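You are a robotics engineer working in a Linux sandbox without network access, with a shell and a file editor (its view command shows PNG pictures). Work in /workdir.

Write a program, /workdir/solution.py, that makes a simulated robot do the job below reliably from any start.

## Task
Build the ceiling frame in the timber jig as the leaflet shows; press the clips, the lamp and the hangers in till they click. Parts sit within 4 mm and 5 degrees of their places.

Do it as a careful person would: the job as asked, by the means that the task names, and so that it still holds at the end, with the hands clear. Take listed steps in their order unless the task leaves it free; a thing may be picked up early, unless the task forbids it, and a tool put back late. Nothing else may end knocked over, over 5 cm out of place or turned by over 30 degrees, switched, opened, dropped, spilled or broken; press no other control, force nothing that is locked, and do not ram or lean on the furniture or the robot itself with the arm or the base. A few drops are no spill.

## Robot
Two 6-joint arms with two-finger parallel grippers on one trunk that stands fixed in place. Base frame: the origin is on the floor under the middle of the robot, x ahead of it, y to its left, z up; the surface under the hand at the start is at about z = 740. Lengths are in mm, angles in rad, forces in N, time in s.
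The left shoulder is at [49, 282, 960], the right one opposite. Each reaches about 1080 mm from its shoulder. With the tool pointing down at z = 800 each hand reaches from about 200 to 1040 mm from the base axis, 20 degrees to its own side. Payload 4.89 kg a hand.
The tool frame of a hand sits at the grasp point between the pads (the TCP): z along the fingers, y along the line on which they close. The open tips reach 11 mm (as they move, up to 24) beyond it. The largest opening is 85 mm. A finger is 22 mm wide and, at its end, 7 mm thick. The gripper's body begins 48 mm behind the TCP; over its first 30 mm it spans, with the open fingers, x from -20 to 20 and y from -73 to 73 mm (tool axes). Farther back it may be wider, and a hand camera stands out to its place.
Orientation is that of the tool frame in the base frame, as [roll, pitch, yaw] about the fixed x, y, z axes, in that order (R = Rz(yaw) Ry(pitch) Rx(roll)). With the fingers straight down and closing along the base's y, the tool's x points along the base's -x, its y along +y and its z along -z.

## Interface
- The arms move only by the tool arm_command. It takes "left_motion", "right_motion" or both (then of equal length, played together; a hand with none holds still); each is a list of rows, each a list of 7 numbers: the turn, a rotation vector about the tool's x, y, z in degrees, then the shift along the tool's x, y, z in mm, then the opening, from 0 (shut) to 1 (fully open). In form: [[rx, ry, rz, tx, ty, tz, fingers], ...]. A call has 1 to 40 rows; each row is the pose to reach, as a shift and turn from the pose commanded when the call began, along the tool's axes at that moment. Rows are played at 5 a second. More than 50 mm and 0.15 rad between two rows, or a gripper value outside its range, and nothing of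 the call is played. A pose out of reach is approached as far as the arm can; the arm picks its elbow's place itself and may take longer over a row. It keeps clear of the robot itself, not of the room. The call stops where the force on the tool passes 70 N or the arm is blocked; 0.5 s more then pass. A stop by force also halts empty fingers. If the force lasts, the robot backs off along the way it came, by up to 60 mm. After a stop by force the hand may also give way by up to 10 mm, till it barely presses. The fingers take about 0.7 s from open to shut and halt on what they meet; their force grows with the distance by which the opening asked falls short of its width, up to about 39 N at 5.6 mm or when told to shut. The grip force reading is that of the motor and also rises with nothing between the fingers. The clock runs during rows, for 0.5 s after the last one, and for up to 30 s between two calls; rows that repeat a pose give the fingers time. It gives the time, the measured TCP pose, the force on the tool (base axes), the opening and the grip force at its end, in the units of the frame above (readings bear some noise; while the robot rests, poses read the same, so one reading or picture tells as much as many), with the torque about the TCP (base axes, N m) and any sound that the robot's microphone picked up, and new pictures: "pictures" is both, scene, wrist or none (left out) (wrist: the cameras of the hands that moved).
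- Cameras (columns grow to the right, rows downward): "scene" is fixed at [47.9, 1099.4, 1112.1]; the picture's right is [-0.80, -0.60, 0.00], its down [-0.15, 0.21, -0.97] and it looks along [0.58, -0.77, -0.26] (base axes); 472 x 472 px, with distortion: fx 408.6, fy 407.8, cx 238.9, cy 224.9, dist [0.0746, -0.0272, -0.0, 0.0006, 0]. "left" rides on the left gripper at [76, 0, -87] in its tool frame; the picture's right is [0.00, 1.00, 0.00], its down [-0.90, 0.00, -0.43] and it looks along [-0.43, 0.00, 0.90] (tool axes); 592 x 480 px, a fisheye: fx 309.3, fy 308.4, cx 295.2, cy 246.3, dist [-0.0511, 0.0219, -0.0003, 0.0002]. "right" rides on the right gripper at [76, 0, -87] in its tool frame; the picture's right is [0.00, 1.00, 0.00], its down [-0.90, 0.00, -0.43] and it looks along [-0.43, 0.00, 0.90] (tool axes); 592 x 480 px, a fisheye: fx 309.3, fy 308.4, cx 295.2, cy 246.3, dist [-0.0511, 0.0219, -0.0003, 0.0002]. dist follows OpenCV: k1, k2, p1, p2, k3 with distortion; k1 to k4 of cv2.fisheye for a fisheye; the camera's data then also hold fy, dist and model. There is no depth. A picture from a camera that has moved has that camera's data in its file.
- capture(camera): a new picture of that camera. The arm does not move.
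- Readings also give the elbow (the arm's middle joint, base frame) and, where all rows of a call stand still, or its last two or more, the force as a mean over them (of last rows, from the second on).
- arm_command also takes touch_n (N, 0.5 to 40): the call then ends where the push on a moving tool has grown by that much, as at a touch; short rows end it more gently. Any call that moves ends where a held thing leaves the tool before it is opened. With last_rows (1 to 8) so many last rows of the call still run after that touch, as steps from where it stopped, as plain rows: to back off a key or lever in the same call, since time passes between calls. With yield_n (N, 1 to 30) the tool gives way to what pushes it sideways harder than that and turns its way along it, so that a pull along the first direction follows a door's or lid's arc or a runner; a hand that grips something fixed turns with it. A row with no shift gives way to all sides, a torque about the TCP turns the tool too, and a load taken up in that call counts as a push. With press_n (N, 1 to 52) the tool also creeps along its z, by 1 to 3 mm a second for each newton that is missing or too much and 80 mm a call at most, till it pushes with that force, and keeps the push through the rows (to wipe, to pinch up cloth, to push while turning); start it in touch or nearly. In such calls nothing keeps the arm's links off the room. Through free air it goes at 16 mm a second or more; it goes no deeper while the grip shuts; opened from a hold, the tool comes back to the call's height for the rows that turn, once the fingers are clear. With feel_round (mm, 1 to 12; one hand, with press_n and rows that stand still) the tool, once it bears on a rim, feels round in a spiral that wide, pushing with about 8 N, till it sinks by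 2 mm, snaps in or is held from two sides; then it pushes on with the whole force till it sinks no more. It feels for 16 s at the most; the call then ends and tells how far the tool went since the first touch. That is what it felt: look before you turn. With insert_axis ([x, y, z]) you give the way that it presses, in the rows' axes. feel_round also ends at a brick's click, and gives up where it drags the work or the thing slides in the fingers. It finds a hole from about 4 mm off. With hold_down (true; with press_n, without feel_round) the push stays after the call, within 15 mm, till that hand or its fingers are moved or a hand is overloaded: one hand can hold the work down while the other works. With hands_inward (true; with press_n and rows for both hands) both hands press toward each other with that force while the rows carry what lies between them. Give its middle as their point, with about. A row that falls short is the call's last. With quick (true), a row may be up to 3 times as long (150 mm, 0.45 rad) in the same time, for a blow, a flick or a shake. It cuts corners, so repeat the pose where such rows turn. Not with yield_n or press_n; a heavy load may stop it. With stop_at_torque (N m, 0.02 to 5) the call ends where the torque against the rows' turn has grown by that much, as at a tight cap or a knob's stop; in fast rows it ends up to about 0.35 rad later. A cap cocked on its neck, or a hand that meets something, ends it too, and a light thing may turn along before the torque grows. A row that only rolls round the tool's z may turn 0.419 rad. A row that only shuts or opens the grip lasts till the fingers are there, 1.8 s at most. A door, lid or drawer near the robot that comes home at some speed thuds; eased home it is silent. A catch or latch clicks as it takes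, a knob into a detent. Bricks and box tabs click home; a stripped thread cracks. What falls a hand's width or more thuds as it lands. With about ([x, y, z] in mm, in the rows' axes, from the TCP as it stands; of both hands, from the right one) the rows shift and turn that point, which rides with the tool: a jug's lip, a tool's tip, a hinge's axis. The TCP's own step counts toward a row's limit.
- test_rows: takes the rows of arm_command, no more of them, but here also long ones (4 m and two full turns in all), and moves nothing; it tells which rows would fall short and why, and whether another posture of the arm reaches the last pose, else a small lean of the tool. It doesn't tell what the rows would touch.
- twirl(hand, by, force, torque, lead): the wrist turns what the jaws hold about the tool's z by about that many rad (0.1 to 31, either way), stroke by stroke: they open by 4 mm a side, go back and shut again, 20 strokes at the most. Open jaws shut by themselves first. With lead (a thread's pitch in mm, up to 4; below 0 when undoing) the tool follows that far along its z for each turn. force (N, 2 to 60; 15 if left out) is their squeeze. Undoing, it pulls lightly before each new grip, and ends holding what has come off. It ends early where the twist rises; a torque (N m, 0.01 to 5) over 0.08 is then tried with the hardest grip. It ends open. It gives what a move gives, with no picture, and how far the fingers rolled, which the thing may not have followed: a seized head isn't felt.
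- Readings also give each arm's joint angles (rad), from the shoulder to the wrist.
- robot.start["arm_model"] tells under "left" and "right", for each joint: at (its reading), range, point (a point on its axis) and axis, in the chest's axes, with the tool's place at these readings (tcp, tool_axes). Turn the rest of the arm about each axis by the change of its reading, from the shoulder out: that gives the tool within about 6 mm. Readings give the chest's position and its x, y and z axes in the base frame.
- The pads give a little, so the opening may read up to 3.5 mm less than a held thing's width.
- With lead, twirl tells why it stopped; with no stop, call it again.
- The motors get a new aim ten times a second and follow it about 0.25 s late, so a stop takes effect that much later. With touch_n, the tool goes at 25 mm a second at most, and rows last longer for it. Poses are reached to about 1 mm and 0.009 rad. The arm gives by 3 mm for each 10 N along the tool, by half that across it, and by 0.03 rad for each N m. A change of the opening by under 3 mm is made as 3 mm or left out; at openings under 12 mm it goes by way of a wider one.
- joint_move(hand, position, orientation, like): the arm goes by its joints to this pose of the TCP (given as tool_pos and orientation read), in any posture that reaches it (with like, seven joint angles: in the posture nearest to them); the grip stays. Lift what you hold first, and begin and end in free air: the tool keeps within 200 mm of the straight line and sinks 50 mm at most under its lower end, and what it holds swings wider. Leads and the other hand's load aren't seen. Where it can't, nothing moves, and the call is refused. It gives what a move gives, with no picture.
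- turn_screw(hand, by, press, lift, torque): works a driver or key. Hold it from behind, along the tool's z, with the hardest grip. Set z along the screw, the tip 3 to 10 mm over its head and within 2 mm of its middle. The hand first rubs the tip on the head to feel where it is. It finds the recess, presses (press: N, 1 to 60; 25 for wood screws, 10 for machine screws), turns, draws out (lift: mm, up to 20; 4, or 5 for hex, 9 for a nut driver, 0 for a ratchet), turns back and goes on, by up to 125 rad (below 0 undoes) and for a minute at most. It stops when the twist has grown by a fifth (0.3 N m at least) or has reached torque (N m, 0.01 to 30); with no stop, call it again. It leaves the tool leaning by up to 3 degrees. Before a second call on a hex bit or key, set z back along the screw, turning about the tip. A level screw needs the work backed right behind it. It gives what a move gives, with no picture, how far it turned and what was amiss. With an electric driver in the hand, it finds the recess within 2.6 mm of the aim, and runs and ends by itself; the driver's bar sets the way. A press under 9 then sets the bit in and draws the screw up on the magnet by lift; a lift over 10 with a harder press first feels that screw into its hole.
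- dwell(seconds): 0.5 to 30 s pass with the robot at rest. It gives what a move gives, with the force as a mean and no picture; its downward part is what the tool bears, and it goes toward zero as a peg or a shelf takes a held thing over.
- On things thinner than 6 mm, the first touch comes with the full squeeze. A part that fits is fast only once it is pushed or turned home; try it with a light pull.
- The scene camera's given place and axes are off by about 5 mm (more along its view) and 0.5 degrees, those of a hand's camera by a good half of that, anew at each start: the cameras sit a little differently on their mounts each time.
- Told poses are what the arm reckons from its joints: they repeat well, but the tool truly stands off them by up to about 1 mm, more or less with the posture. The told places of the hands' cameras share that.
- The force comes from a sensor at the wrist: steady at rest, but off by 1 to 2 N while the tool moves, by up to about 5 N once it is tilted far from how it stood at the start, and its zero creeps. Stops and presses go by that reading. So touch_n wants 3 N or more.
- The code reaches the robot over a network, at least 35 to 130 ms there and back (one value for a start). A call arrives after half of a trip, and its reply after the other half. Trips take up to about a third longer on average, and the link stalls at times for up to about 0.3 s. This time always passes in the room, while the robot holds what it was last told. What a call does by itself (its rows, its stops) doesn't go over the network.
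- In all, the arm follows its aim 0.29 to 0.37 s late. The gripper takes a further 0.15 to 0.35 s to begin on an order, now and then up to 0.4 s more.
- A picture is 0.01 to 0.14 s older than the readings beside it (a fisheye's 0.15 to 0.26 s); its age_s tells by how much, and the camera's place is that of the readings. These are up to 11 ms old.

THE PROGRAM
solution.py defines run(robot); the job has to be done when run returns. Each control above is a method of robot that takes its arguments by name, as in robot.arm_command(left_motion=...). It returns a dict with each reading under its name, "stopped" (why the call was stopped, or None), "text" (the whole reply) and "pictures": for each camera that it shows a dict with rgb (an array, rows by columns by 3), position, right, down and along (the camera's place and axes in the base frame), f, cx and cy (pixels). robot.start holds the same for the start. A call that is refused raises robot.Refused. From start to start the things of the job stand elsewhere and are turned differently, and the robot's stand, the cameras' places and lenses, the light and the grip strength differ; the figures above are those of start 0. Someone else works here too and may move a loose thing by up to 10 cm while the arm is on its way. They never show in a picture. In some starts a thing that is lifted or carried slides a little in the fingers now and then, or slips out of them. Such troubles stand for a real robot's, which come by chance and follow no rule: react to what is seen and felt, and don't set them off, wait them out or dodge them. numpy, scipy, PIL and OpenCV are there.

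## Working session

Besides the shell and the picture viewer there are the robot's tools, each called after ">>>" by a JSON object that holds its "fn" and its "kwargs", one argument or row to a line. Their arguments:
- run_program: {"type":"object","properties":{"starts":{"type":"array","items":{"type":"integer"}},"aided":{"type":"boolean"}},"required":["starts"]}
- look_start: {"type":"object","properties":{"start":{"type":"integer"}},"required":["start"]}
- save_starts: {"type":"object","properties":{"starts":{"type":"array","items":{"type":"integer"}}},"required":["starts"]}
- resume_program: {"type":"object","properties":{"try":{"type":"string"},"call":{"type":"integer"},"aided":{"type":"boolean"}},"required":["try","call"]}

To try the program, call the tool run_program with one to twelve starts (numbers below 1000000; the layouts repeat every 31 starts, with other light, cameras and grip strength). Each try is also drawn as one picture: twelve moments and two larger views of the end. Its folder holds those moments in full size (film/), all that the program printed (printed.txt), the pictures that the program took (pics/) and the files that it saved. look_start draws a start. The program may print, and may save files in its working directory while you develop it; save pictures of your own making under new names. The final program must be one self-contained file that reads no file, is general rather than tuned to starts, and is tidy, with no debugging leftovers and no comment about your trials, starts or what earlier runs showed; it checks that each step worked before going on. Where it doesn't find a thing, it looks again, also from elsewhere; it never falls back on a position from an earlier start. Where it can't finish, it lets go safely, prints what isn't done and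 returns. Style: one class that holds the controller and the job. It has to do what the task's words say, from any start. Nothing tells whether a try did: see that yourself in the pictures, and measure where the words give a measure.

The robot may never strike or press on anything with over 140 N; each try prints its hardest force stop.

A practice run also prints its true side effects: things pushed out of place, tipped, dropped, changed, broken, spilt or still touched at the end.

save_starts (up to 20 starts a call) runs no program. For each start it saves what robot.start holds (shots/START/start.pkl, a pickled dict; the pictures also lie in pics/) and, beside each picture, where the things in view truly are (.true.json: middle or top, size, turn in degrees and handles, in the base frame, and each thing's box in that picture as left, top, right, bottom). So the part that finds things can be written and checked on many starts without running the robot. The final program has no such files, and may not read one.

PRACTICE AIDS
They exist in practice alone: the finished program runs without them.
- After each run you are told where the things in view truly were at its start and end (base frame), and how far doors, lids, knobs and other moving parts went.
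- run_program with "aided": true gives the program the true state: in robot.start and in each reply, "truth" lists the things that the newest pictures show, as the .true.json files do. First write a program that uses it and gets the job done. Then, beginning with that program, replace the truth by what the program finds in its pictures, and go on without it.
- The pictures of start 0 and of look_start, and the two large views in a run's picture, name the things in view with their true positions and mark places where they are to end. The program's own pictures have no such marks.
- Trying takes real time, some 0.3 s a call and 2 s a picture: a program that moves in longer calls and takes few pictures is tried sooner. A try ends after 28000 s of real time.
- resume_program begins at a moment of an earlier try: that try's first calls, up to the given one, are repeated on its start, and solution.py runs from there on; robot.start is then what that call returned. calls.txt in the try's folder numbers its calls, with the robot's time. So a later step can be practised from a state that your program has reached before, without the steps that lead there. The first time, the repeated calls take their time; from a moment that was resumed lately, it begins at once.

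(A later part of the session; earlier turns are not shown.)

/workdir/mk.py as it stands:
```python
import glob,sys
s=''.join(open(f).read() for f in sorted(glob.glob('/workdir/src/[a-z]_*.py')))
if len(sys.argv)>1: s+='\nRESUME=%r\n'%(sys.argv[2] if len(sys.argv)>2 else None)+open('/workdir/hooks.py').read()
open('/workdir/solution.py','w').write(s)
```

```bash
cd /workdir && sed -n 331,700p src/d_vision.py
```

```text
        fit([tips], [view], [], spread, eye(view))
        camera.mount[:3] -= tips.pose[:3, 3] @ eye(view)[:3, :3]
    return view


def calibrate(things, views, finger_views):
    """Solve for how the cameras sit on their mounts together with the places of the things."""
    cameras = [view.camera for view in finger_views]
    tips = Record(kind=FINGERTIPS, pose=np.eye(4))
    for window in (4.0, 3.0, 2.0, 1.8):
        design, misses = [], []
        for k, thing in enumerate(things + [tips]):
            for seen in (sightings([tips], finger_views, []) if thing is tips
                         else sightings([thing], best_views(thing, views, 8), things)):
                offsets, good = matches(seen, window)
                rows = np.zeros((len(offsets), len(cameras) + len(things), 6))
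                rows[:, [camera is seen.view.camera for camera in cameras].index(True)] = -slopes(seen, eye(seen.view))
                if thing is not tips:
                    rows[:, len(cameras) + k] = slopes(seen, shift(*centre(thing)))
                copies = 6 if thing is tips else 1
                design += [rows[good].reshape(-1, rows[0].size)] * copies
                misses += [offsets[good]] * copies
        prior = np.r_[np.tile([0.6] * 3 + [0.06] * 3, len(cameras)), np.tile([1, 1, 1e-5, 1e-5, 1e-5, 1], len(things))]
        pull = np.r_[-np.concatenate([camera.mount for camera in cameras]), np.zeros(6 * len(things))]
        steps = robust_step(np.vstack(design), np.concatenate(misses), prior, pull).reshape(-1, 6)
        for camera, step in zip(cameras, steps):
            camera.mount = camera.mount + step
        for thing, step in zip(things, steps[len(cameras):]):
            move([thing], shift(*centre(thing)), step)


# ---------------------------------------------------------------- finding things on the table

def plan_view(views, low, high, known=()):
    """A function that gives the colours of a level plane over the table, blended from all views."""
    ground = np.stack(np.meshgrid(*[np.arange(a, b, CELL) for a, b in zip(low, high)], indexing="ij"), axis=2)
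    sources = []
    for view in views:
        fresh = view.free > 0
        for thing in known:
            fresh &= footprint(view, thing.kind.body.pieces, thing.pose) == 0
        sources.append(np.dstack([view.shades[..., :-1] * fresh[..., None], view.free]))

    @functools.cache
    def layer(level):
        points = np.dstack([ground, np.full(ground.shape[:2], TABLE + 2 * CELL * level)])
        total = np.zeros(ground.shape[:2] + (len(SHADES),), np.float32)
        for view, source in zip(views, sources):
            local = apply(inverse(eye(view)), points)
            nearness = (400 / np.linalg.norm(local, axis=2)) ** 6
            total += sample(source, project(view, local)) * np.float32(nearness)[..., None]
        total *= 255 / (total[..., -1:] + 1e-3)
        return np.ascontiguousarray(total.transpose(2, 0, 1), np.uint8)
    return Record(ground=ground, layer=layer)


def stencil(sort, rest):
    """Weighted probes (x, y, level, colour, weight) for the look of a thing from above and for the ground around it."""
    corners = apply(rest, sort.body.corners)
    pitch = max(3.0, sort.radius / 18)
    axes = [np.arange(-a, a + 0.1, pitch) for a in np.abs(corners[:, :2]).max(axis=0) + max(13, 2.5 * pitch)]
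    spots = np.stack(np.meshgrid(*axes), axis=2).reshape(-1, 2)
    depth, face = cast(sort.body, apply(inverse(rest), np.c_[spots, np.full(len(spots), TABLE + 400)]),
                       np.tile(-rest[2, :3], (len(spots), 1)))
    colours = np.where(np.isinf(depth), "", sort.body.colours[face])
    levels = np.round(np.clip(400 - depth, 0, None) / (2 * CELL))
    probes = []
    usable = (levels < 16) & (colours != "unseen")
    groups = [(colour, colours == colour, (1.0, -0.8)) for colour in COLOURS if colour in colours]
    for colour, patch, weights in groups + [("table", np.isfinite(depth), (-0.4, 0.4))]:
        gap = cKDTree(spots[patch]).query(spots)[0]
        for chosen, weight in zip((patch, (gap > 3) & (gap < max(13, 2.5 * pitch))), weights):
            index = np.random.default_rng(0).permutation(np.flatnonzero(chosen & usable))[:60]
            probes += [(*spots[i], levels[i], SHADES.index(colour), weight * patch.sum() ** 0.3 / len(index)) for i in index]
    probes = np.array(probes)
    return probes / np.r_[1, 1, 1, 1, probes[:, 4].clip(0).sum()]


def within(thing, points, margin):
    """Which points lie within the bounds of a thing."""
    local, corners = apply(inverse(thing.pose), points), thing.kind.body.corners
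    return ((local > corners.min(axis=0) - margin) & (local < corners.max(axis=0) + margin)).all(axis=-1)


def candidates(sort, rest, plan, top, known, count):
    """The likeliest poses of a thing that lies this way, apart from the known things."""
    probes, margin = stencil(sort, rest), int(1.3 * sort.radius / CELL) + 8
    rows, columns = plan.ground.shape[:2]
    planes = {(level, shade): np.pad(plan.layer(level)[int(shade)], margin)
              for level, shade in set(map(tuple, probes[:, 2:4]))}
    yaws = sort.yaws
    scores = np.zeros((len(yaws), rows, columns), np.float16)
    for k, yaw in enumerate(yaws):
        cells = np.round(probes[:, :2] @ turn("z", yaw)[:2, :2].T / CELL).astype(int) + margin
        score = np.zeros((rows, columns), np.float32)
        for (i, j), (level, shade, weight) in zip(cells, probes[:, 2:]):
            score += np.float32(weight / 255) * planes[level, shade][i:i + rows, j:j + columns]
        scores[k] = score
    best, poses = scores.max(axis=0) * (beyond(top, plan.ground) < 0), []
    ground = np.dstack([plan.ground, np.full(best.shape, TABLE + 10)])
    for thing in known:
        best[within(thing, ground, 0)] = 0
    for _ in range(count):
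        i, j = np.unravel_index(best.argmax(), best.shape)
        first = scores[:, i, j].argmax()
        second = np.where(np.abs(np.sin(np.radians(yaws - yaws[first]))) > 0.7, scores[:, i, j], 0).argmax()
        here = [(float(scores[k, i, j]), shift(*plan.ground[i, j]) @ turn("z", yaws[k]) @ rest) for k in (first, second)]
        poses += [guess for guess in here if best[i, j] > 0.15 and guess[0] > 0.75 * best[i, j]]
        best[np.linalg.norm(plan.ground - plan.ground[i, j], axis=2) < 45] = 0
        best[within(Record(kind=sort, pose=here[0][1]), ground, 0)] = 0
    return poses


def table_top(plan):
    """The outline of the table: the hull of the largest brown patch."""
    brown = ndimage.binary_opening(shares(plan.layer(0)[SHADES.index("table")]) > 0.6, iterations=3)
    labels = ndimage.label(ndimage.binary_dilation(brown, iterations=8))[0] * brown
    patch = plan.ground[labels == np.bincount(labels[brown]).argmax()]
    return ConvexHull(cv2.boxPoints(cv2.minAreaRect(np.float32(patch)))).equations


def beyond(top, points):
    """How far points lie outside the table's outline."""
    return (np.asarray(points)[..., :2] @ top[:, :2].T + top[:, 2]).max(axis=-1)


def overlaps(thing, other):
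    """Whether much of a thing lies within the bounds of another."""
    return within(other, apply(thing.pose, thing.kind.body.points), 3).mean() > 0.3


def find(sort, count, rests, plan, top, views, known, least=0.5):
    """Up to so many things of a sort that lie on the table, are not known yet and meet the least share of edges."""
    guesses = [guess for rest in rests for guess in candidates(sort, rest, plan, top, known, count + 1)]
    fitted, least = [], 0.35 if sort is LEAFLET else least
    for likeness, pose in sorted(guesses, key=lambda guess: -guess[0])[:2 * (count + len(rests))]:
        thing = Record(kind=sort, pose=pose, place=None)
        if not any(overlaps(thing, other) for other in known + [other for other in fitted if sort is LEAFLET]):
            starts = [(x, 0, 0, 0, 0, 0) for x in range(-sort.doubt, sort.doubt + 1, 22)]
            seen = max(fits_from(thing, starts, best_views(thing, views, 4), known, level_spread(sort, 12)), key=merit)
            thing.pose, thing.score = seen.pose, merit(seen) ** 0.7 * likeness ** 0.3
            if seen.edges > least and thing.score > 0.76 * least:
                fitted.append(thing)
    found = []
    for thing in sorted(fitted, key=lambda thing: -thing.score):
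        if not any(overlaps(thing, other) for other in known + found):
            found.append(thing)
    return found[:count]


# ---------------------------------------------------------------- finding a part that lies askew or on top of others

GRAIN = 4  # pixels between sight lines


def sight_lines(view):
    """The directions of a grid of pixels, in the base frame."""
    pixels = np.dstack(np.indices(view.free.shape)[::-1])[::GRAIN, ::GRAIN]
    offsets, angles = (pixels - view.centre) / view.focal, np.linspace(0, 1.5, 60)
    angle = np.interp(np.linalg.norm(offsets, axis=2), angles * np.polyval(np.r_[view.dist[::-1], 1], angles ** 2), angles)
    return np.dstack([unit(offsets) * np.sin(angle)[..., None], np.cos(angle)]) @ eye(view)[:3, :3].T


def surprises(view, known, top):
    """Sight lines, how far they run among the known things, and what speaks for something new of each colour on them."""
    origin, rays = eye(view)[:3, 3], sight_lines(view)
    depth = (origin[2] - TABLE) / np.maximum(-rays[..., 2], 0.01)
    due = np.where(beyond(top, origin + rays * depth[..., None]) < -8, "table", "unseen").astype(object)
    for thing in known:
        near = np.linalg.norm(np.cross(rays, centre(thing) - origin), axis=2) < thing.kind.radius
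        reach, face = cast(thing.kind.body, apply(inverse(thing.pose), origin), rays[near] @ thing.pose[:3, :3])
        due[near] = np.where(reach < depth[near], "unseen" if thing.kind is LEAFLET else thing.kind.body.colours[face], due[near])
        depth[near] = np.minimum(reach, depth[near])
    shades, free = shares(view.shades[::GRAIN, ::GRAIN]), shares(view.free[::GRAIN, ::GRAIN, None])
    shades[..., -1] = shades[..., [SHADES.index("steel"), SHADES.index("black")]].max(axis=2)
    nearby = ndimage.maximum_filter(due[..., None] == np.array(SHADES), (3, 3, 1))
    nearby[..., [SHADES.index("table"), SHADES.index("wood")]] = True
    explained = np.maximum((shades * nearby).max(axis=2), 0.8 * nearby[..., -1])[..., None]
    gain = (shades * (1 - explained) - (1 - shades) * (0.3 + 0.7 * explained)) * free
    return Record(view=view, origin=origin, rays=rays, depth=depth, gain=np.float32(gain))


def hot_spots(sort, clues, spot, reach, count):
    """Points within reach of a spot on which all views agree that something new of the sort's colours is there."""
    grid = np.stack(np.mgrid[-reach:reach + 1:8, -reach:reach + 1:8, 4:125:8], axis=3) + (*spot[:2], TABLE)
    own = [SHADES.index(colour) for colour in set(sort.body.colours)]
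    heat = 1.0
    for clue in clues:
        pixels = project(clue.view, apply(inverse(eye(clue.view)), grid)).reshape(len(grid), -1, 2)
        hidden = 1 - sample(clue.view.free, pixels)
        heat = heat * (sample(clue.gain[..., own].max(axis=2).clip(0), pixels / GRAIN) + 0.3 * hidden + 0.02)
    heat, spots = ndimage.gaussian_filter(heat.reshape(grid.shape[:3]), min(sort.radius, 60) / 24), []
    for _ in range(count):
        spots.append(grid.reshape(-1, 3)[heat.argmax()])
        heat[np.linalg.norm(grid - spots[-1], axis=3) < 60] = 0
    return spots


def relief(known, spot):
    """A function that tells by how much points sink into the known things near a spot, or float above them."""
    low = spot[:2] - 360
    origins = np.stack(np.mgrid[0:720:2, 0:720:2, 400:401], axis=3).reshape(-1, 3) + (*low, TABLE)
    heights = np.full(len(origins), TABLE)
    for thing in known:
        local, corners = apply(inverse(thing.pose), origins), apply(thing.pose, thing.kind.body.corners)
        near = ((origins > corners.min(axis=0)) & (origins < corners.max(axis=0)))[:, :2].all(axis=1)
        heights[near] = np.maximum(heights[near], TABLE + 400 - cast(thing.kind.body, local[near], -thing.pose[2:3, :3])[0])
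    lowest, highest = [bound(heights.reshape(360, 360), 3) for bound in (ndimage.minimum_filter, ndimage.maximum_filter)]

    def gap(points):
        i, j = np.clip((points[:, :2] - low) / 2 + 0.5, 0, 359).astype(int).T
        return min((points[:, 2] - lowest[i, j]).min(), 0) + max((points[:, 2] - highest[i, j]).min(), 0)
    return gap


def colour_score(sort, pose, lines, gap):
    """How much of what is new on these sight lines a part explains at a pose, less a fine if nothing bears it there."""
    origins, rays = apply(inverse(pose), lines.origins), lines.rays @ pose[:3, :3]
    near = np.flatnonzero(np.isfinite(cast(sort.bulk, origins, rays)[0]))
    reach, face = cast(sort.body, origins[near], rays[near])
    gain = lines.gain[near, (sort.body.colours[face, None] == np.array(SHADES)).argmax(axis=1)]
    mirroring = (sort.body.colours[face] == "steel") & (sort.body.planes[face, :3] @ pose[2, :3] < 0.4)
    fine = max(abs(gap(apply(pose, sort.body.points))) - 3, 0) / 40
    return np.where(mirroring & (gain < 0), 0.25 * gain, gain) @ (reach < lines.depth[near] + 2) - fine * len(near)


def colour_poses(part, clues, spot, gap):
    """The poses about a spot that explain the colours best, from random guesses that climb uphill."""
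    sort, chance = part.kind, np.random.default_rng(0)
    rows = np.vstack([np.dstack([np.broadcast_to(clue.origin, clue.rays.shape), clue.rays, clue.depth, clue.gain])
                      [np.linalg.norm(np.cross(clue.rays, spot - clue.origin), axis=2) < 1.5 * sort.radius] for clue in clues])
    chosen = rows[chance.permutation(len(rows))[:int(30 * sort.radius)]]
    lines = Record(origins=chosen[:, :3], rays=chosen[:, 3:6], depth=chosen[:, 6],
                   gain=chosen[:, 7:] * len(rows) / max(len(chosen), 1))
    wide = np.r_[np.ptp(sort.body.corners, axis=0) / 9, 12, [min(700 / sort.radius, 12)] * 2]

    def near(pose, scale):
        return pose @ shift(*sort.middle) @ nudge(chance.normal(size=6) * wide * scale) @ shift(*-sort.middle)

    def score(pose):
        return colour_score(sort, pose, lines, gap)
    tumbled = [nudge((0, 0, 0, *vector)) for vector in Rotation.random(1000, 0).as_rotvec(degrees=True)]
    level = [turn("z", yaw) @ rest for rest in sort.rests[:1] * 6 + [part.pose] * 4 for yaw in range(0, 360, 4)]
    results = []
    for turns in (tumbled, level):
        guesses = [near(shift(*spot - apply(pose, sort.middle)) @ pose, 0.7) for pose in turns]
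        guesses = [shift(z=-gap(apply(pose, sort.body.points))) @ pose for pose in guesses]
        for pose in sorted(guesses, key=score)[-12:]:
            for scale in (1, 1, 0.7, 0.7, 0.5, 0.5, 0.3, 0.3, 0.2, 0.15):
                pose = max([pose] + [near(pose, scale) for _ in range(14)], key=score)
            results.append(Record(pose=pose, worth=score(pose), score=score))
    return results


def find_askew(part, views, known, top):
    """The agreement and pose of a part that may lie in any way near its last place, or None."""
    sort, chance = part.kind, np.random.default_rng(0)
    clues, gap = [surprises(view, known, top) for view in views], relief(known, centre(part))
    guesses = [guess for spot in hot_spots(sort, clues, centre(part), 200, 2) for guess in colour_poses(part, clues, spot, gap)]
    best = max(guesses, key=lambda guess: guess.worth)
    if best.worth < 15:
        return None

    def rank(seen):
        return (seen.edges - 0.3) * np.sqrt(seen.count * seen.colours * max(best.score(seen.pose), 0))
    results = []
    for guess in guesses:
        if guess.score is best.score and guess.worth > 0.6 * best.worth:
            results += fits_from(Record(kind=sort, pose=guess.pose), [np.zeros(6)], views, known, (7, 6, 6, 9, 6, 6))
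    for seen in sorted(results, key=rank)[-3:]:
        for _ in range(2):
            starts = chance.normal(size=(5, 6)) * (4, 3, 3, 7, *[min(300 / sort.radius, 6)] * 2)
            seen = max([seen] + fits_from(Record(kind=sort, pose=seen.pose), starts, views, known, (5, 4, 4, 6, 4, 4)), key=rank)
        results.append(seen)
    return max(results, key=rank)
```

```bash
cd /workdir && cat src/e_plan.py
```

```text
# ---------------------------------------------------------------- planning

HOVER = 55.0  # the hand looks at a part from this far above its grasp


def raised(poses, height):
    return shift(z=height) @ poses


def backed(tools, distance):
    """Tool poses drawn back as nearly upward as the jaws allow."""
    jaws = tools[..., :3, 1]
    result = tools.copy()
    result[..., :3, 3] += distance * unit(UP - jaws * jaws[..., 2:])
    return result


def clearance(hand, poses, balls, things):
    """For each tool pose, the least gap between the balls or the arm and any thing; -1 if out of reach or in the table."""
    poses = np.reshape(poses, (-1, 4, 4))
    _, allowed, skeleton = posture(hand, poses)
    points = np.concatenate([balls[:, :3] @ poses[:, :3, :3].transpose(0, 2, 1) + poses[:, None, :3, 3], skeleton], axis=1)
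    radii = np.broadcast_to(np.r_[balls[:, 3], np.full(skeleton.shape[1], 60.0)], points.shape[:2])
    allowed &= ((points[..., 2] - radii).min(axis=1) > TABLE + 1.5) & (np.linalg.norm(skeleton[:, :5, :2], axis=2) > 260).all(axis=1)
    gaps = np.full(points.shape[:2], 30.0)
    for thing in things:
        local, corners = apply(inverse(thing.pose), points), thing.kind.bulk.corners
        reach = radii + thing.kind.berth
        near = np.maximum(corners.min(axis=0) - local, local - corners.max(axis=0)).max(axis=2) < reach + 30
        if near.any():
            gaps[near] = np.minimum(gaps[near], distances(thing.kind, local[near]) - reach[near])
    return np.where(allowed, gaps.min(axis=1), -1.0)


def between(hand, start, end, stride):
    """Poses from start to end on a straight line, turning the way that the arm's joints allow."""
    first, last = posture(hand, [start, end])[0]
    change = last - first
    swing = np.abs(change[[0, 4, 5]]).sum() + abs(change[1] + change[2] - change[3])
    by_joints = apart(start, end)[1] > 20 or abs(change[5]) > 2
    turning = swing if by_joints else np.radians(apart(start, end)[1])
    count = int(max(np.linalg.norm(end[:3, 3] - start[:3, 3]) / stride, turning / 0.13)) + 1
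    poses = []
    for share in np.arange(1, count + 1) / count:
        pose = tool_axes(hand, first + change * share) if by_joints else start @ nudge(as_nudge(inverse(start) @ end) * share)
        pose[:3, 3] = start[:3, 3] + (end[:3, 3] - start[:3, 3]) * share
        poses.append(pose)
    return poses


def halfway(hand, start, end, share, position):
    """A pose at this position that has made a share of the turn from start to end."""
    first, last = posture(hand, [start, end])[0]
    return shift(*position) @ tool_axes(hand, first + (last - first) * share)


def route(hand, start, end, balls, things, stride):
    """A free way between two poses: straight if possible, else over or round what is in the way. None if there is none."""
    a, b = start[:3, 3], end[:3, 3]
    ways = [[]] + [[raised(start, max(top - a[2], 0)), raised(end, max(top - b[2], 0))]
                   for top in max(a[2], b[2]) + np.array([0, 25, 50, 90, 140, 220])]
    chance = np.random.default_rng(0)
    home = SHOULDER * (1, 1 if hand == "left" else -1, 1) + (450, 0, 0)
    for _ in range(150):
        shares = np.sort(chance.choice([0, 0.5, 1], 2))
        spots = [spot + (home - spot) * chance.uniform(0, 0.7) * (1, chance.uniform(), 0) + chance.uniform(-1, 1, 3) * (30, 60, 0)
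                 + UP * chance.choice([0, 30, 60, 120, 200]) for spot in (a, b)]
        ways.append([halfway(hand, start, end, share, spot) for share, spot in zip(shares, spots)])

    def length(way):
        return np.linalg.norm(np.diff([pose[:3, 3] for pose in [start, *way, end]], axis=0) * (1, 1, 1.5), axis=1).sum()
    ends = clearance(hand, [start, end], balls, things).clip(0)
    for margin in (18.0, 6.0):
        for way in sorted(ways, key=length):
            stops = [start, *way, end]
            poses = np.array([pose for here, there in zip(stops, stops[1:]) if max(apart(here, there)) > 0.01
                              for pose in between(hand, here, there, stride)] or [end])
            if posture(hand, poses)[1].all():
                needed = np.min([gap - 1 + 0.15 * np.linalg.norm(poses[:, :3, 3] - spot, axis=1)
                                 for gap, spot in zip(ends, (a, b))], axis=0).clip(None, margin)
                if all((clearance(hand, poses[k::3], balls, things) >= needed[k::3]).all() for k in range(min(3, len(poses)))):
                    return list(poses)
    return None


def lookouts(hand, spot, yaw, things):
    """Free poses from which a hand, turned by so many degrees, sees a spot; the best first."""
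    heading = np.degrees(np.arctan2(*(spot - SHOULDER * (1, 1 if hand == "left" else -1, 1))[1::-1]))
    poses = np.array([shift(*spot) @ turn("z", heading) @ turn("y", -lean) @ turn("x", yaw / 4) @ shift(z=distance)
                      @ turn("z", yaw) @ DOWN for lean in (0, 15, 30, 45, 60) for distance in (160, 210, 280)])
    return poses[clearance(hand, poses, hand_balls(FULL_OPENING), things) > 25]


def strain(hand, tools):
    """How awkward tool poses are for an arm; inf if out of reach, on the spot or hovering, or if far from level."""
    flat = tools.reshape(-1, 4, 4)
    cost = np.where((np.abs(flat[:, 2, 1]) < 0.72) & (flat[:, 2, 2] < -0.2), 0.0, np.inf)
    usable = flat[cost == 0]
    extra = (np.degrees(np.arccos(-usable[:, 2, 2].clip(-1, 1))) / 40) ** 2 + 18 * np.abs(usable[:, 2, 1])
    for height in (0, HOVER + 15):
        joints = posture(hand, backed(usable, height))[0]
        slack = np.minimum(joints - JOINT_LOW, JOINT_HIGH - joints).min(axis=1)
        extra += np.where(slack > 0.08, 0.05 / slack.clip(0.08), np.inf)
    cost[cost == 0] = extra
    return cost.reshape(tools.shape[:-2])


def access(hand, tool, width, things, extras=(24, 14, 9)):
    """The cost of coming down to a grasp between other things, and the opening that leaves the most room."""
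    poses = np.array([backed(tool, height) for height in (0, 12, 28, HOVER)])
    best = (np.inf, width + extras[-1])
    if clearance(hand, poses, hand_balls(round(width)), things).min() > 1:
        for extra in extras:
            opening = min(round(width + extra), FULL_OPENING)
            gap = min(clearance(hand, poses, hand_balls(opening), things).min(), (opening - width) * 0.75)
            if gap > 1:
                best = min(best, (12 / gap, opening))
            if gap > 8:
                break
    return best


def cheapest(costs, check, limit=60):
    """The entry of a cost table that is least once the slow, further cost of check(index) is added."""
    best = (np.inf, None)
    for flat in np.argsort(costs, axis=None)[:limit]:
        index = np.unravel_index(flat, costs.shape)
        if costs[index] + 2.5 >= best[0]:
            break
        total = costs[index] + check(index)
        if total < best[0]:
            best = (total, index)
    return best


def grasp_costs(part, poses, seating):
    """For each hand, pose and grasp, how awkward it is to hold the part there."""
    grasps = part.kind.grasps
    costs = np.array([strain(hand, poses[:, None] @ [grasp.pose for grasp in grasps]) for hand in HANDS])
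    return costs + [grasp.cost / 2 if grasp.firm or not seating else np.inf for grasp in grasps]


def picks(part, pose, things, barred=()):
    """For each hand and grasp, the cost of taking a part from a pose."""
    costs = grasp_costs(part, pose[None], False)[:, 0]
    for side, k in np.argwhere(np.isfinite(costs)):
        grasp = part.kind.grasps[k]
        costs[side, k] += np.inf if (side, k) in barred else access(HANDS[side], pose @ grasp.pose, grasp.width, things)[0]
    return costs


def transfer(part, taking, ends, things, seating):
    """The best way to bring a part to one of some poses with one grasp, given the costs of taking it; or None."""
    grasps = part.kind.grasps

    def check(index):
        side, end, k = index
        return access(HANDS[side], ends[end] @ grasps[k].pose, grasps[k].width, things, (14, 9))[0]
    cost, index = cheapest(taking[:, None] + grasp_costs(part, ends, seating), check, 200)
    if index is None:
        return None
    side, end, k = index
    return Record(cost=cost, part=part, hand=HANDS[side], grasp=grasps[k], end=ends[end], key=(side, k), direct=seating)


def free_spots(part, things, top, count=8):
    """Open places on the table for setting a part down, the best for both arms first."""
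    spots = np.array([(x, y, TABLE + 10) for x in range(350, 1000, 30) for y in range(-450, 700, 30)], float)
    gaps = np.min([distances(thing.kind, apply(inverse(thing.pose), spots)) for thing in things], axis=0)
    gaps = np.minimum(gaps, -beyond(top, spots)) - min(part.kind.radius, 65)
    reach = np.hypot(spots[:, 0] - SHOULDER[0], np.abs(spots[:, 1]) + SHOULDER[1])
    costs = np.where(gaps > 5, (reach - 700).clip(0) / 50 + (60 - gaps).clip(0) / 12, np.inf)
    chosen = []
    while len(chosen) < count and np.isfinite(costs.min()):
        chosen.append(spots[costs.argmin()])
        costs[np.linalg.norm(spots - chosen[-1], axis=1) < 80] = np.inf
    return chosen


def rests_at(part, spot, things, top):
    """The poses in which a part can be set down at a spot."""
    sort = part.kind
    rests = sort.rests[:1] + [rest for rest in sort.rests[1:] if np.abs(rest[2, :3]).max() > 0.999]
    poses = []
    for rest, yaw in itertools.product(rests, range(0, 360, 30)):
        pose = shift(*spot[:2]) @ turn("z", yaw) @ rest
        points = apply(pose, sort.bulk.points)
        if beyond(top, points).max() < -15 and all(distances(thing.kind, apply(inverse(thing.pose), points)).min() > 12
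                                                   for thing in things):
            poses.append(pose)
    return np.array(poses).reshape(-1, 4, 4)


def resting_places(held, things, top):
    """The poses in which a part can be set down with the present hold, the easiest first."""
    results = []
    for spot in free_spots(held.part, things, top):
        poses = rests_at(held.part, spot, things, top)
        tools = poses @ inverse(held.offset)
        costs = strain(held.hand, tools) + [apart(pose, held.part.pose)[0] / 100 for pose in poses]
        cost, index = cheapest(costs, lambda index: access(held.hand, tools[index], held.grasp.width, things, (14, 9))[0], 8)
        results += [(cost, poses[index])] if index else []
    return [pose for _, pose in sorted(results, key=lambda result: result[0])]


def relay(part, taking, ends, things, top):
    """The first of two transfers that bring a part to its seat by way of a spot on the table, or None."""
    best, seating = None, grasp_costs(part, ends, True).min(axis=1)
    for spot in free_spots(part, things, top):
        poses = rests_at(part, spot, things, top)
        there = grasp_costs(part, poses, False)
        rough = sum((there + other[:, None]).min(axis=(0, 2), initial=np.inf) for other in (taking, seating))
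        for k in np.argsort(rough)[:min(3, np.isfinite(rough).sum())]:
            first = transfer(part, taking, poses[k:k + 1], things, False)
            second = first and transfer(part, picks(part, poses[k], things), ends, things, True)
            if second and (best is None or first.cost + second.cost < best.cost):
                first.cost += second.cost
                best = first
        if best and best.cost < 12 + taking.min():
            break
    return best
```

```bash
cd /workdir && cat src/f_job.py
```

```text
# ---------------------------------------------------------------- the controller and the job

HIGH = 1060.0
SURVEYS = [{"left": [(520, 250, 0), (560, 560, 0), (790, 560, -75), (790, 230, 75)],
            "right": [(520, -380, 0), (560, -80, 0), (790, -100, -75), (790, -380, 75)]},
           {"left": [(650, 100, 60), (680, 400, -50), (650, 680, 40), (830, 400, 0)],
            "right": [(650, 50, -60), (680, -250, 50), (650, -550, -40), (830, -250, 0)]}]
PARKED = {"left": shift(400, 620, HIGH) @ DOWN, "right": shift(400, -620, HIGH) @ DOWN}
TRIES = [(0, 0), (0, 0), (0, 1.5), (0, -1.5), (2, 0), (-2, 0)]  # offsets from the seat, till a part goes home
HARDEST_PUSH = 32.0


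class FrameBuilder:
    """Builds the ceiling frame. A step that goes wrong raises RuntimeError; the builder looks again and retries."""

    def __init__(self, robot):
        self.robot, self.reading = robot, robot.start
        self.cameras = {hand: Record(mount=np.zeros(6), cast=colour_cast(robot.start["pictures"][hand]["rgb"]))
                        for hand in HANDS}
        self.jaws = dict.fromkeys(HANDS, FULL_OPENING)
        self.things, self.clicked = [], False
        self.jig = self.top = self.held = None

    # ------------------------------------------------------------ moving and looking

    def tool(self, hand):
        pose = shift(*self.reading[f"{hand}_tool_pos"])
        pose[:3, :3] = Rotation.from_euler("xyz", self.reading[f"{hand}_orientation"]).as_matrix()
        return pose

    def width(self, hand):
        return float(np.clip(self.reading[f"{hand}_grip_width"], 0, FULL_OPENING))

    def play(self, hand, poses, **options):
        """Move through tool poses. Returns why the arm stopped short, or None."""
        for first in range(0, len(poses), 38):
            steps = [as_nudge(inverse(self.tool(hand)) @ pose) for pose in poses[first:first + 38]]
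            rows = [[*map(float, step[[3, 4, 5, 0, 1, 2]]), self.jaws[hand] / FULL_OPENING] for step in steps]
            try:
                self.reading = self.robot.arm_command(**{f"{hand}_motion": rows}, **options)
            except self.robot.Refused as refusal:
                raise RuntimeError(f"the move was refused: {refusal}") from refusal
            self.clicked |= any(sound in str(self.reading.get("heard")) for sound in ("snap", "click"))
            if self.held and self.held.hand == hand:
                part = self.held.part
                part.pose = self.tool(hand) @ self.held.offset
                if self.width(hand) < max(self.held.grasp.width - 8, 2) or "left the tool" in str(self.reading["stopped"]):
                    self.held, part.pose = None, raised(part.pose, TABLE - centre(part)[2])
                    raise RuntimeError("the part slipped out of the fingers")
            if self.reading["stopped"]:
                return self.reading["stopped"]
        return None

    def line(self, hand, goal, stride=30.0, **options):
        return self.play(hand, between(hand, self.tool(hand), goal, stride), **options)

    def rise(self, hand, height, stride=30.0, **options):
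        return self.line(hand, raised(self.tool(hand), height), stride, **options)

    def grip(self, hand, opening):
        self.jaws[hand] = min(opening, FULL_OPENING)
        self.play(hand, [self.tool(hand)])

    def others(self, part):
        return [thing for thing in self.things if thing is not part]

    def built(self):
        return [thing for thing in self.things if thing is self.jig or thing.place is not None]

    def travel(self, hand, goal):
        """Go to a pose by a free way, with the other hand out of the way, and come to rest there."""
        if goal is not PARKED[hand]:
            self.park(HANDS[hand == "left"])
        balls, things = hand_balls(round(max(self.jaws[hand], self.width(hand)))), self.things
        if self.held and self.held.hand == hand:
            load = apply(self.held.offset, self.held.part.kind.bulk.points)
            balls, things = np.vstack([balls, np.c_[load, np.zeros(len(load))]]), self.others(self.held.part)
        poses = route(hand, self.tool(hand), goal, balls, things, 30.0 if self.held else 45.0)
        if poses is None:
            raise RuntimeError("no free way")
        stopped = self.play(hand, poses + [goal] * 2)
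        if stopped or apart(self.tool(hand), goal)[0] > 8:
            raise RuntimeError(stopped or "the arm fell short")

    def park(self, hand):
        if apart(self.tool(hand), PARKED[hand])[0] > 20:
            self.travel(hand, PARKED[hand])

    def look(self, hand):
        picture = self.robot.capture(camera=hand)["pictures"][hand]
        return make_view(picture, self.cameras[hand], self.tool(hand), self.width(hand))

    def look_round(self, spot, hands):
        """Pictures of a spot from near by and from several sides."""
        views = []
        for hand, yaw in itertools.product(hands, (-70, 0, 70)):
            poses = lookouts(hand, spot, yaw, self.things)
            if len(poses) and len(views) < 3:
                self.jaws[hand] = FULL_OPENING
                with contextlib.suppress(RuntimeError):
                    self.travel(hand, poses[0])
                    views.append(self.look(hand))
                    anchor(views[-1], self.built(), self.things)
        return views

    # ------------------------------------------------------------ finding the things

    def missing(self, sort):
        return sort.count - sum(thing.kind is sort for thing in self.things)

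    def spot_things(self, views, fixed, least):
        """Add to the fixed things those that these pictures show lying on the table."""
        plan = plan_view(views, (250, -800), (1500, 1000), fixed)
        self.top, self.things = self.top if fixed else table_top(plan), list(fixed)
        for usual in (True, False):
            for sort in filter(self.missing, SORTS):
                rests = sort.rests[:1] if usual else sort.rests
                self.things += find(sort, self.missing(sort), rests, plan, self.top, views, self.things, least)

    def survey(self):
        """Look over the whole table, if need be from a second set of places, and find all that is not yet built."""
        views, fixed = [], self.built()
        for stations in SURVEYS:
            for hand in HANDS:
                self.jaws[hand] = FULL_OPENING
                for x, y, yaw in stations[hand]:
                    with contextlib.suppress(RuntimeError):
                        self.travel(hand, shift(x, y, HIGH) @ turn("z", yaw) @ DOWN)
                        views.append(self.look(hand))
            if not fixed:
                fingers = [sight_fingers(camera, views) for camera in self.cameras.values()]
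                for least in (0.35, 0.5):
                    self.spot_things(views, fixed, least)
                    calibrate([thing for thing in self.things if thing.kind not in (LEAFLET, LAMP)], views, fingers)
            else:
                self.spot_things(views, fixed, 0.5)
            if not any(map(self.missing, SORTS)):
                break
        if self.missing(JIG) or self.missing(LEAFLET):
            raise RuntimeError("the jig or the leaflet is not to be seen")
        self.jig = self.things[0]
        for sort in filter(self.missing, SORTS):
            clues = [surprises(view, self.things, self.top) for view in views]
            for spot in hot_spots(sort, clues, centre(self.jig), 680, 3):
                part = Record(kind=sort, pose=shift(*spot - sort.middle), place=None)
                if self.missing(sort) and self.relocate(part, HANDS[::1 if spot[1] > 0 else -1]):
                    self.things.append(part)

    def relocate(self, part, hands):
        """Find a part again that may have been moved or may have fallen. Returns whether it was found."""
        spot, others = np.r_[centre(part)[:2], TABLE + 30], self.others(part)
        views = self.look_round(spot, hands)
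        if len(views) < 2:
            return False
        plan = plan_view(views, spot[:2] - 240, spot[:2] + 240, others)
        results = [Record(**vars(agreement([found], views, others)), pose=found.pose)
                   for found in find(part.kind, 1, part.kind.rests, plan, self.top, views, others)]
        if not results or results[0].edges < 0.8:
            askew = find_askew(part, views, others, self.top)
            self.note("askew", askew and (apply(askew.pose, part.kind.middle), askew.pose[2, :3], askew.edges, askew.score), [r.edges for r in results])
            if askew and askew.edges > 0.5 and merit(askew) > max([0.45] + [merit(flat) + 0.05 for flat in results]):
                results = [askew]
        if results:
            part.pose = results[0].pose
        return bool(results)

    def jig_in_view(self, view):
        """The jig's pose as this picture shows it, with all that is seated in it."""
        error = displacement(view, self.built(), [self.held.part] if self.held else [])
        return self.jig.pose if error is None else error @ self.jig.pose

    # ------------------------------------------------------------ handling a part

    def look_closely(self, hand, part, wary):
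        """Refine a part's pose from a hand above it. When wary, any sign that it was moved counts as a mishap."""
        resting, before = rests_on_table(part), part.pose
        spread = np.add(level_spread(part.kind, 13), (0, 0, 3, 0, 0, 0)) if resting else (5, 5, 3, 2, 2, 3)
        starts = [(0, 0, z, 0, 0, 0) for z in (0, 2.5, -2.5)]
        seen = max(fits_from(part, starts, [self.look(hand)], self.things, spread), key=lambda seen: seen.edges * seen.score)
        part.pose = raised(seen.pose, before[2, 3] - seen.pose[2, 3] if resting else 0)
        self.note("close", as_nudge(inverse(before) @ seen.pose), seen.edges, seen.colours)
        moved = misfit(part.kind, before, part.pose)[0] > 8 or (part.kind.doubt and seen.edges < 0.8)
        if seen.edges < (0.45 if seen.score > 0.45 else 0.7) or (wary and moved):
            raise RuntimeError("the part is not where it was")

    def take(self, plan, wary):
        """Look at a part from close by, grip it and lift it."""
        hand, part, grasp = plan.hand, plan.part, plan.grasp
        self.jaws[hand] = access(hand, part.pose @ grasp.pose, grasp.width, self.others(part))[1]
        self.travel(hand, backed(part.pose @ grasp.pose, HOVER))
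        self.look_closely(hand, part, wary)
        tool = part.pose @ grasp.pose
        cost, self.jaws[hand] = access(hand, tool, grasp.width, self.others(part))
        if np.isinf(cost):
            raise RuntimeError("no room for the fingers")
        self.line(hand, backed(tool, HOVER - 10))
        if self.line(hand, tool, 10.0, touch_n=6) and apart(self.tool(hand), tool)[0] > 4:
            raise RuntimeError("the fingers met something")
        self.grip(hand, 0)
        if abs(self.width(hand) - grasp.width) > min(4, 0.7 * grasp.width):
            raise RuntimeError("the grasp missed")
        squared = nudge(as_nudge(inverse(self.tool(hand)) @ tool) * (1, 0, 1, 0, 1, 0))
        self.held = Record(part=part, hand=hand, offset=squared @ inverse(grasp.pose), grasp=grasp)
        if not rests_on_table(part) and self.rise(hand, 30, 5.0, touch_n=12):
            self.held = None
            raise RuntimeError("the part is caught")
        if self.rise(hand, 50):
            raise RuntimeError("the lift was stopped")
        self.fit_in_hand(hand, self.look(hand))

    def fit_in_hand(self, hand, view):
        """See how the part lies in the fingers now."""
        part, tool = self.held.part, self.tool(hand)
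        if self.held.grasp.firm:
            part.pose = fit_held(part, view, tool @ shift(z=tip_reach(self.width(hand)) - BITE)).pose
            self.held.offset = inverse(tool) @ part.pose

    def hover(self, hand, pose, height):
        """Bring the held part over a pose, allowing for any slide in the fingers. Returns a picture from there."""
        for _ in range(3):
            self.travel(hand, raised(pose @ inverse(self.held.offset), height))
            view = self.look(hand)
            self.fit_in_hand(hand, view)
            distance, angle = apart(self.held.part.pose, raised(pose, height))
            if distance < 8 and angle < 4:
                break
        opening = min(round(self.width(hand) + 8), FULL_OPENING)
        if clearance(hand, pose @ inverse(self.held.offset), hand_balls(opening), self.others(self.held.part))[0] < 0:
            raise RuntimeError("no room for the hand with this hold")
        return view

    def let_go(self, hand):
        self.held = None
        self.grip(hand, max(self.jaws[hand], self.width(hand) + 10))
        self.line(hand, backed(self.tool(hand), HOVER))

    def lay_down(self, hand, pose):
        """Carry the held part to a pose on the table, lower it till it is borne, and let go."""
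        part = self.held.part
        self.hover(hand, pose, 40)
        tool = pose @ inverse(self.held.offset)
        self.line(hand, raised(tool, 18))
        self.line(hand, raised(tool, -20), 4.0, touch_n=4)
        part.pose = pose
        self.let_go(hand)

    def free_hand(self, hand):
        """Set down what the hand holds, on a free spot if it can, else right below; open it and draw it clear."""
        for pose in resting_places(self.held, self.others(self.held.part), self.top)[:3] if self.held else []:
            with contextlib.suppress(RuntimeError):
                if self.held:
                    return self.lay_down(hand, pose)
        with contextlib.suppress(RuntimeError):
            if self.held:
                self.rise(hand, TABLE + 30 - self.tool(hand)[2, 3], 5.0, touch_n=4)
        with contextlib.suppress(RuntimeError):
            self.let_go(hand)

    def press(self, hand, tool):
        """Push the held part down till it clicks or the push is as hard as it may be, then ease off."""
        idle, aim = self.reading[f"{hand}_ft_force"][2], self.tool(hand)[2, 3]
        for depth in (aim - tool[2, 3] + 9, 4, 4, 4, 4, 4):
            self.rise(hand, -depth, 2.0)
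            aim -= depth
            hard = self.reading[f"{hand}_ft_force"][2] - idle > HARDEST_PUSH
            if self.clicked or hard or self.tool(hand)[2, 3] < tool[2, 3] - 6:
                break
        self.rise(hand, self.tool(hand)[2, 3] - aim, 4.0)

    def lower(self, hand, tool, step):
        """Lower the held part into its seat and press it home. If that fails, draw it out. Returns whether it sits."""
        self.clicked = False
        self.line(hand, raised(tool, step.entry + 14), 10.0)
        self.line(hand, raised(tool, step.entry + 3), 5.0, touch_n=6)
        for force in (6, 13):
            self.line(hand, raised(tool, -5), 3.0, touch_n=force)
            height = self.tool(hand)[2, 3] - tool[2, 3]
            self.note("touch", (self.tool(hand) - tool)[:3, 3])
            if height < 2.5 and not step.presses:
                return True
            if height < 6 and step.presses:
                for aside in step.presses:
                    if aside and not self.clicked:
                        self.line(hand, shift(*aside * self.jig.pose[:3, 0]) @ raised(tool, height + 2), 1.5)
                    if not self.clicked:
                        self.press(hand, tool)
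                break
        for _ in range(3 if step.presses else 0):  # little by little, as the part may yet snap in
            if not self.clicked:
                self.rise(hand, 3, 1.5)
        if not self.clicked:
            self.line(hand, raised(tool, step.entry + 12), 5.0)
        return self.clicked

    def insert(self, plan, step):
        """Put the held part into its seat, let go and see that it sits."""
        hand, part = plan.hand, plan.part
        place, along = inverse(self.jig.pose) @ plan.end, 0.0
        for attempt, (x, y) in enumerate(TRIES):
            before = self.held.offset
            jig = self.jig_in_view(self.hover(hand, plan.end, step.entry + 24))
            tipped = as_nudge(inverse(before) @ self.held.offset)[4]
            if attempt and part.kind.doubt and abs(tipped) > 1:  # one end of a channel has caught: shun that end
                along += 2.5 * np.sign(tipped)
            distance, angle = apart(inverse(self.held.offset), plan.grasp.pose)
            if distance > 16 or angle > 14:
                raise RuntimeError("the part has slid too far in the fingers")
            if self.lower(hand, jig @ place @ shift(along + x, y) @ inverse(self.held.offset), step):
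                break
        else:
            raise RuntimeError("the part does not go home")
        self.let_go(hand)
        self.play(hand, [self.tool(hand)] * 2)
        view = self.look(hand)
        jig = self.jig_in_view(view)
        part.pose = jig @ place
        seen = fit([part], [view], self.things, (5, 5, 0, 0, 0, 4))
        self.note("seated", as_nudge(inverse(jig @ place) @ part.pose), seen.edges)
        part.pose = self.jig.pose @ (place if step.presses else inverse(jig) @ part.pose)
        if step.presses:
            part.place = place
        elif seen.edges < 0.6 or not self.settle(part, step):
            raise RuntimeError("the part does not sit in its place")

    def note(self, *words):
        pass

    # ------------------------------------------------------------ the job

    def open_places(self, step):
        taken = [thing.place[:3, 3] for thing in self.built() if thing.kind is step.kind]
        return [place for place in step.places if not any(np.allclose(place[:3, 3], spot, atol=1) for spot in taken)]

    def settle(self, part, step):
        """Count a part that needs no pressing as built if it lies in one of its places."""
        for place in [] if step.presses else self.open_places(step):
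            if max(misfit(part.kind, part.pose, self.jig.pose @ place)) < 3:
                part.place = place
        return part.place is not None

    def choose(self, step, barred):
        """Which part to take next and how: straight to a seat if possible, else to a spot for a new grasp."""
        parts = [thing for thing in self.things if thing.kind is step.kind and thing.place is None]
        parts = [part for part in parts if not rests_on_table(part)] or parts
        takings = [picks(part, part.pose, self.others(part), barred) for part in parts]
        seats = [self.jig.pose @ place @ step.kind.twins for place in self.open_places(step)]
        plans = [transfer(part, taking, ends, self.others(part), True)
                 for part, taking in zip(parts, takings) for ends in seats]
        if not any(plan and plan.cost < 14 for plan in plans):
            plans += [relay(part, taking, seats[0], self.others(part), self.top) for part, taking in zip(parts, takings)]
        return min(filter(None, plans), key=lambda plan: plan.cost + 4 * (not plan.direct), default=None)

    def carry_out(self, step):
        """Seat all parts of one step."""
        failed = []
        for _ in range(10 + 3 * len(step.places)):
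            if not self.open_places(step):
                return
            plan = self.choose(step, [key for key in failed if failed.count(key) > 1])
            if plan is None:
                if None in failed:
                    break
                failed = [None]
                self.survey()
                continue
            try:
                self.take(plan, not failed)
                if plan.direct:
                    self.insert(plan, step)
                    failed = []
                else:
                    self.lay_down(plan.hand, plan.end)
            except RuntimeError as trouble:
                print(f"{step.kind.name}: {trouble}; looking again")
                failed.append(plan.key)
                self.free_hand(plan.hand)
                if not self.relocate(plan.part, HANDS[::1 if plan.hand == "left" else -1]):
                    self.survey()
                for part in [thing for thing in self.things if thing.kind is step.kind and thing.place is None]:
                    self.settle(part, step)
        if self.open_places(step):
            raise RuntimeError(f"a {step.kind.name} could not be seated")

    def build(self):
        try:
            for hand in HANDS:
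                self.rise(hand, HIGH - self.tool(hand)[2, 3])
            self.survey()
            for step in STEPS:
                self.carry_out(step)
        except RuntimeError as trouble:
            print(f"Stopped: {trouble}. Not done:",
                  ", ".join(step.kind.name for step in STEPS for _ in self.open_places(step)))
        for hand in HANDS:
            with contextlib.suppress(RuntimeError):
                self.park(hand)


def run(robot):
    FrameBuilder(robot).build()
```

```bash
cd /workdir && python mk.py dev && python -c "import solution" && rm -f log.txt && cat lg.py && ls runs | tail -5 && free -m
```

```text
import sys,re,glob
f=glob.glob(f'/workdir/runs/{sys.argv[1]}*/log.txt')[0];a,b=int(sys.argv[2]),int(sys.argv[3]);n=0;brief=len(sys.argv)>4
for l in open(f):
    m=re.match(r'\s+#(\d+)',l)
    if m: n=int(m[1])
    if a<=n<=b and not(brief and m and 'pic' not in l and 'row' not in l and 'heard' not in l):
        l=re.sub(r'\s+',' ',l).replace("{'touch_n': ",'T').replace('}','').replace('[ ','[').replace(' ]',']').replace('-0. ','0 ').replace('0. ','0 ').replace(' (left hand)','').replace(' (right hand)','').replace("{'heard': ",'')
        print(l.strip()[:170])
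017_start64
017_start77
017_start78
017_start81
017_start89
               total        used        free      shared  buff/cache   available
Mem:            3984         424        3418          13         371        3560
Swap:              0           0           0
```

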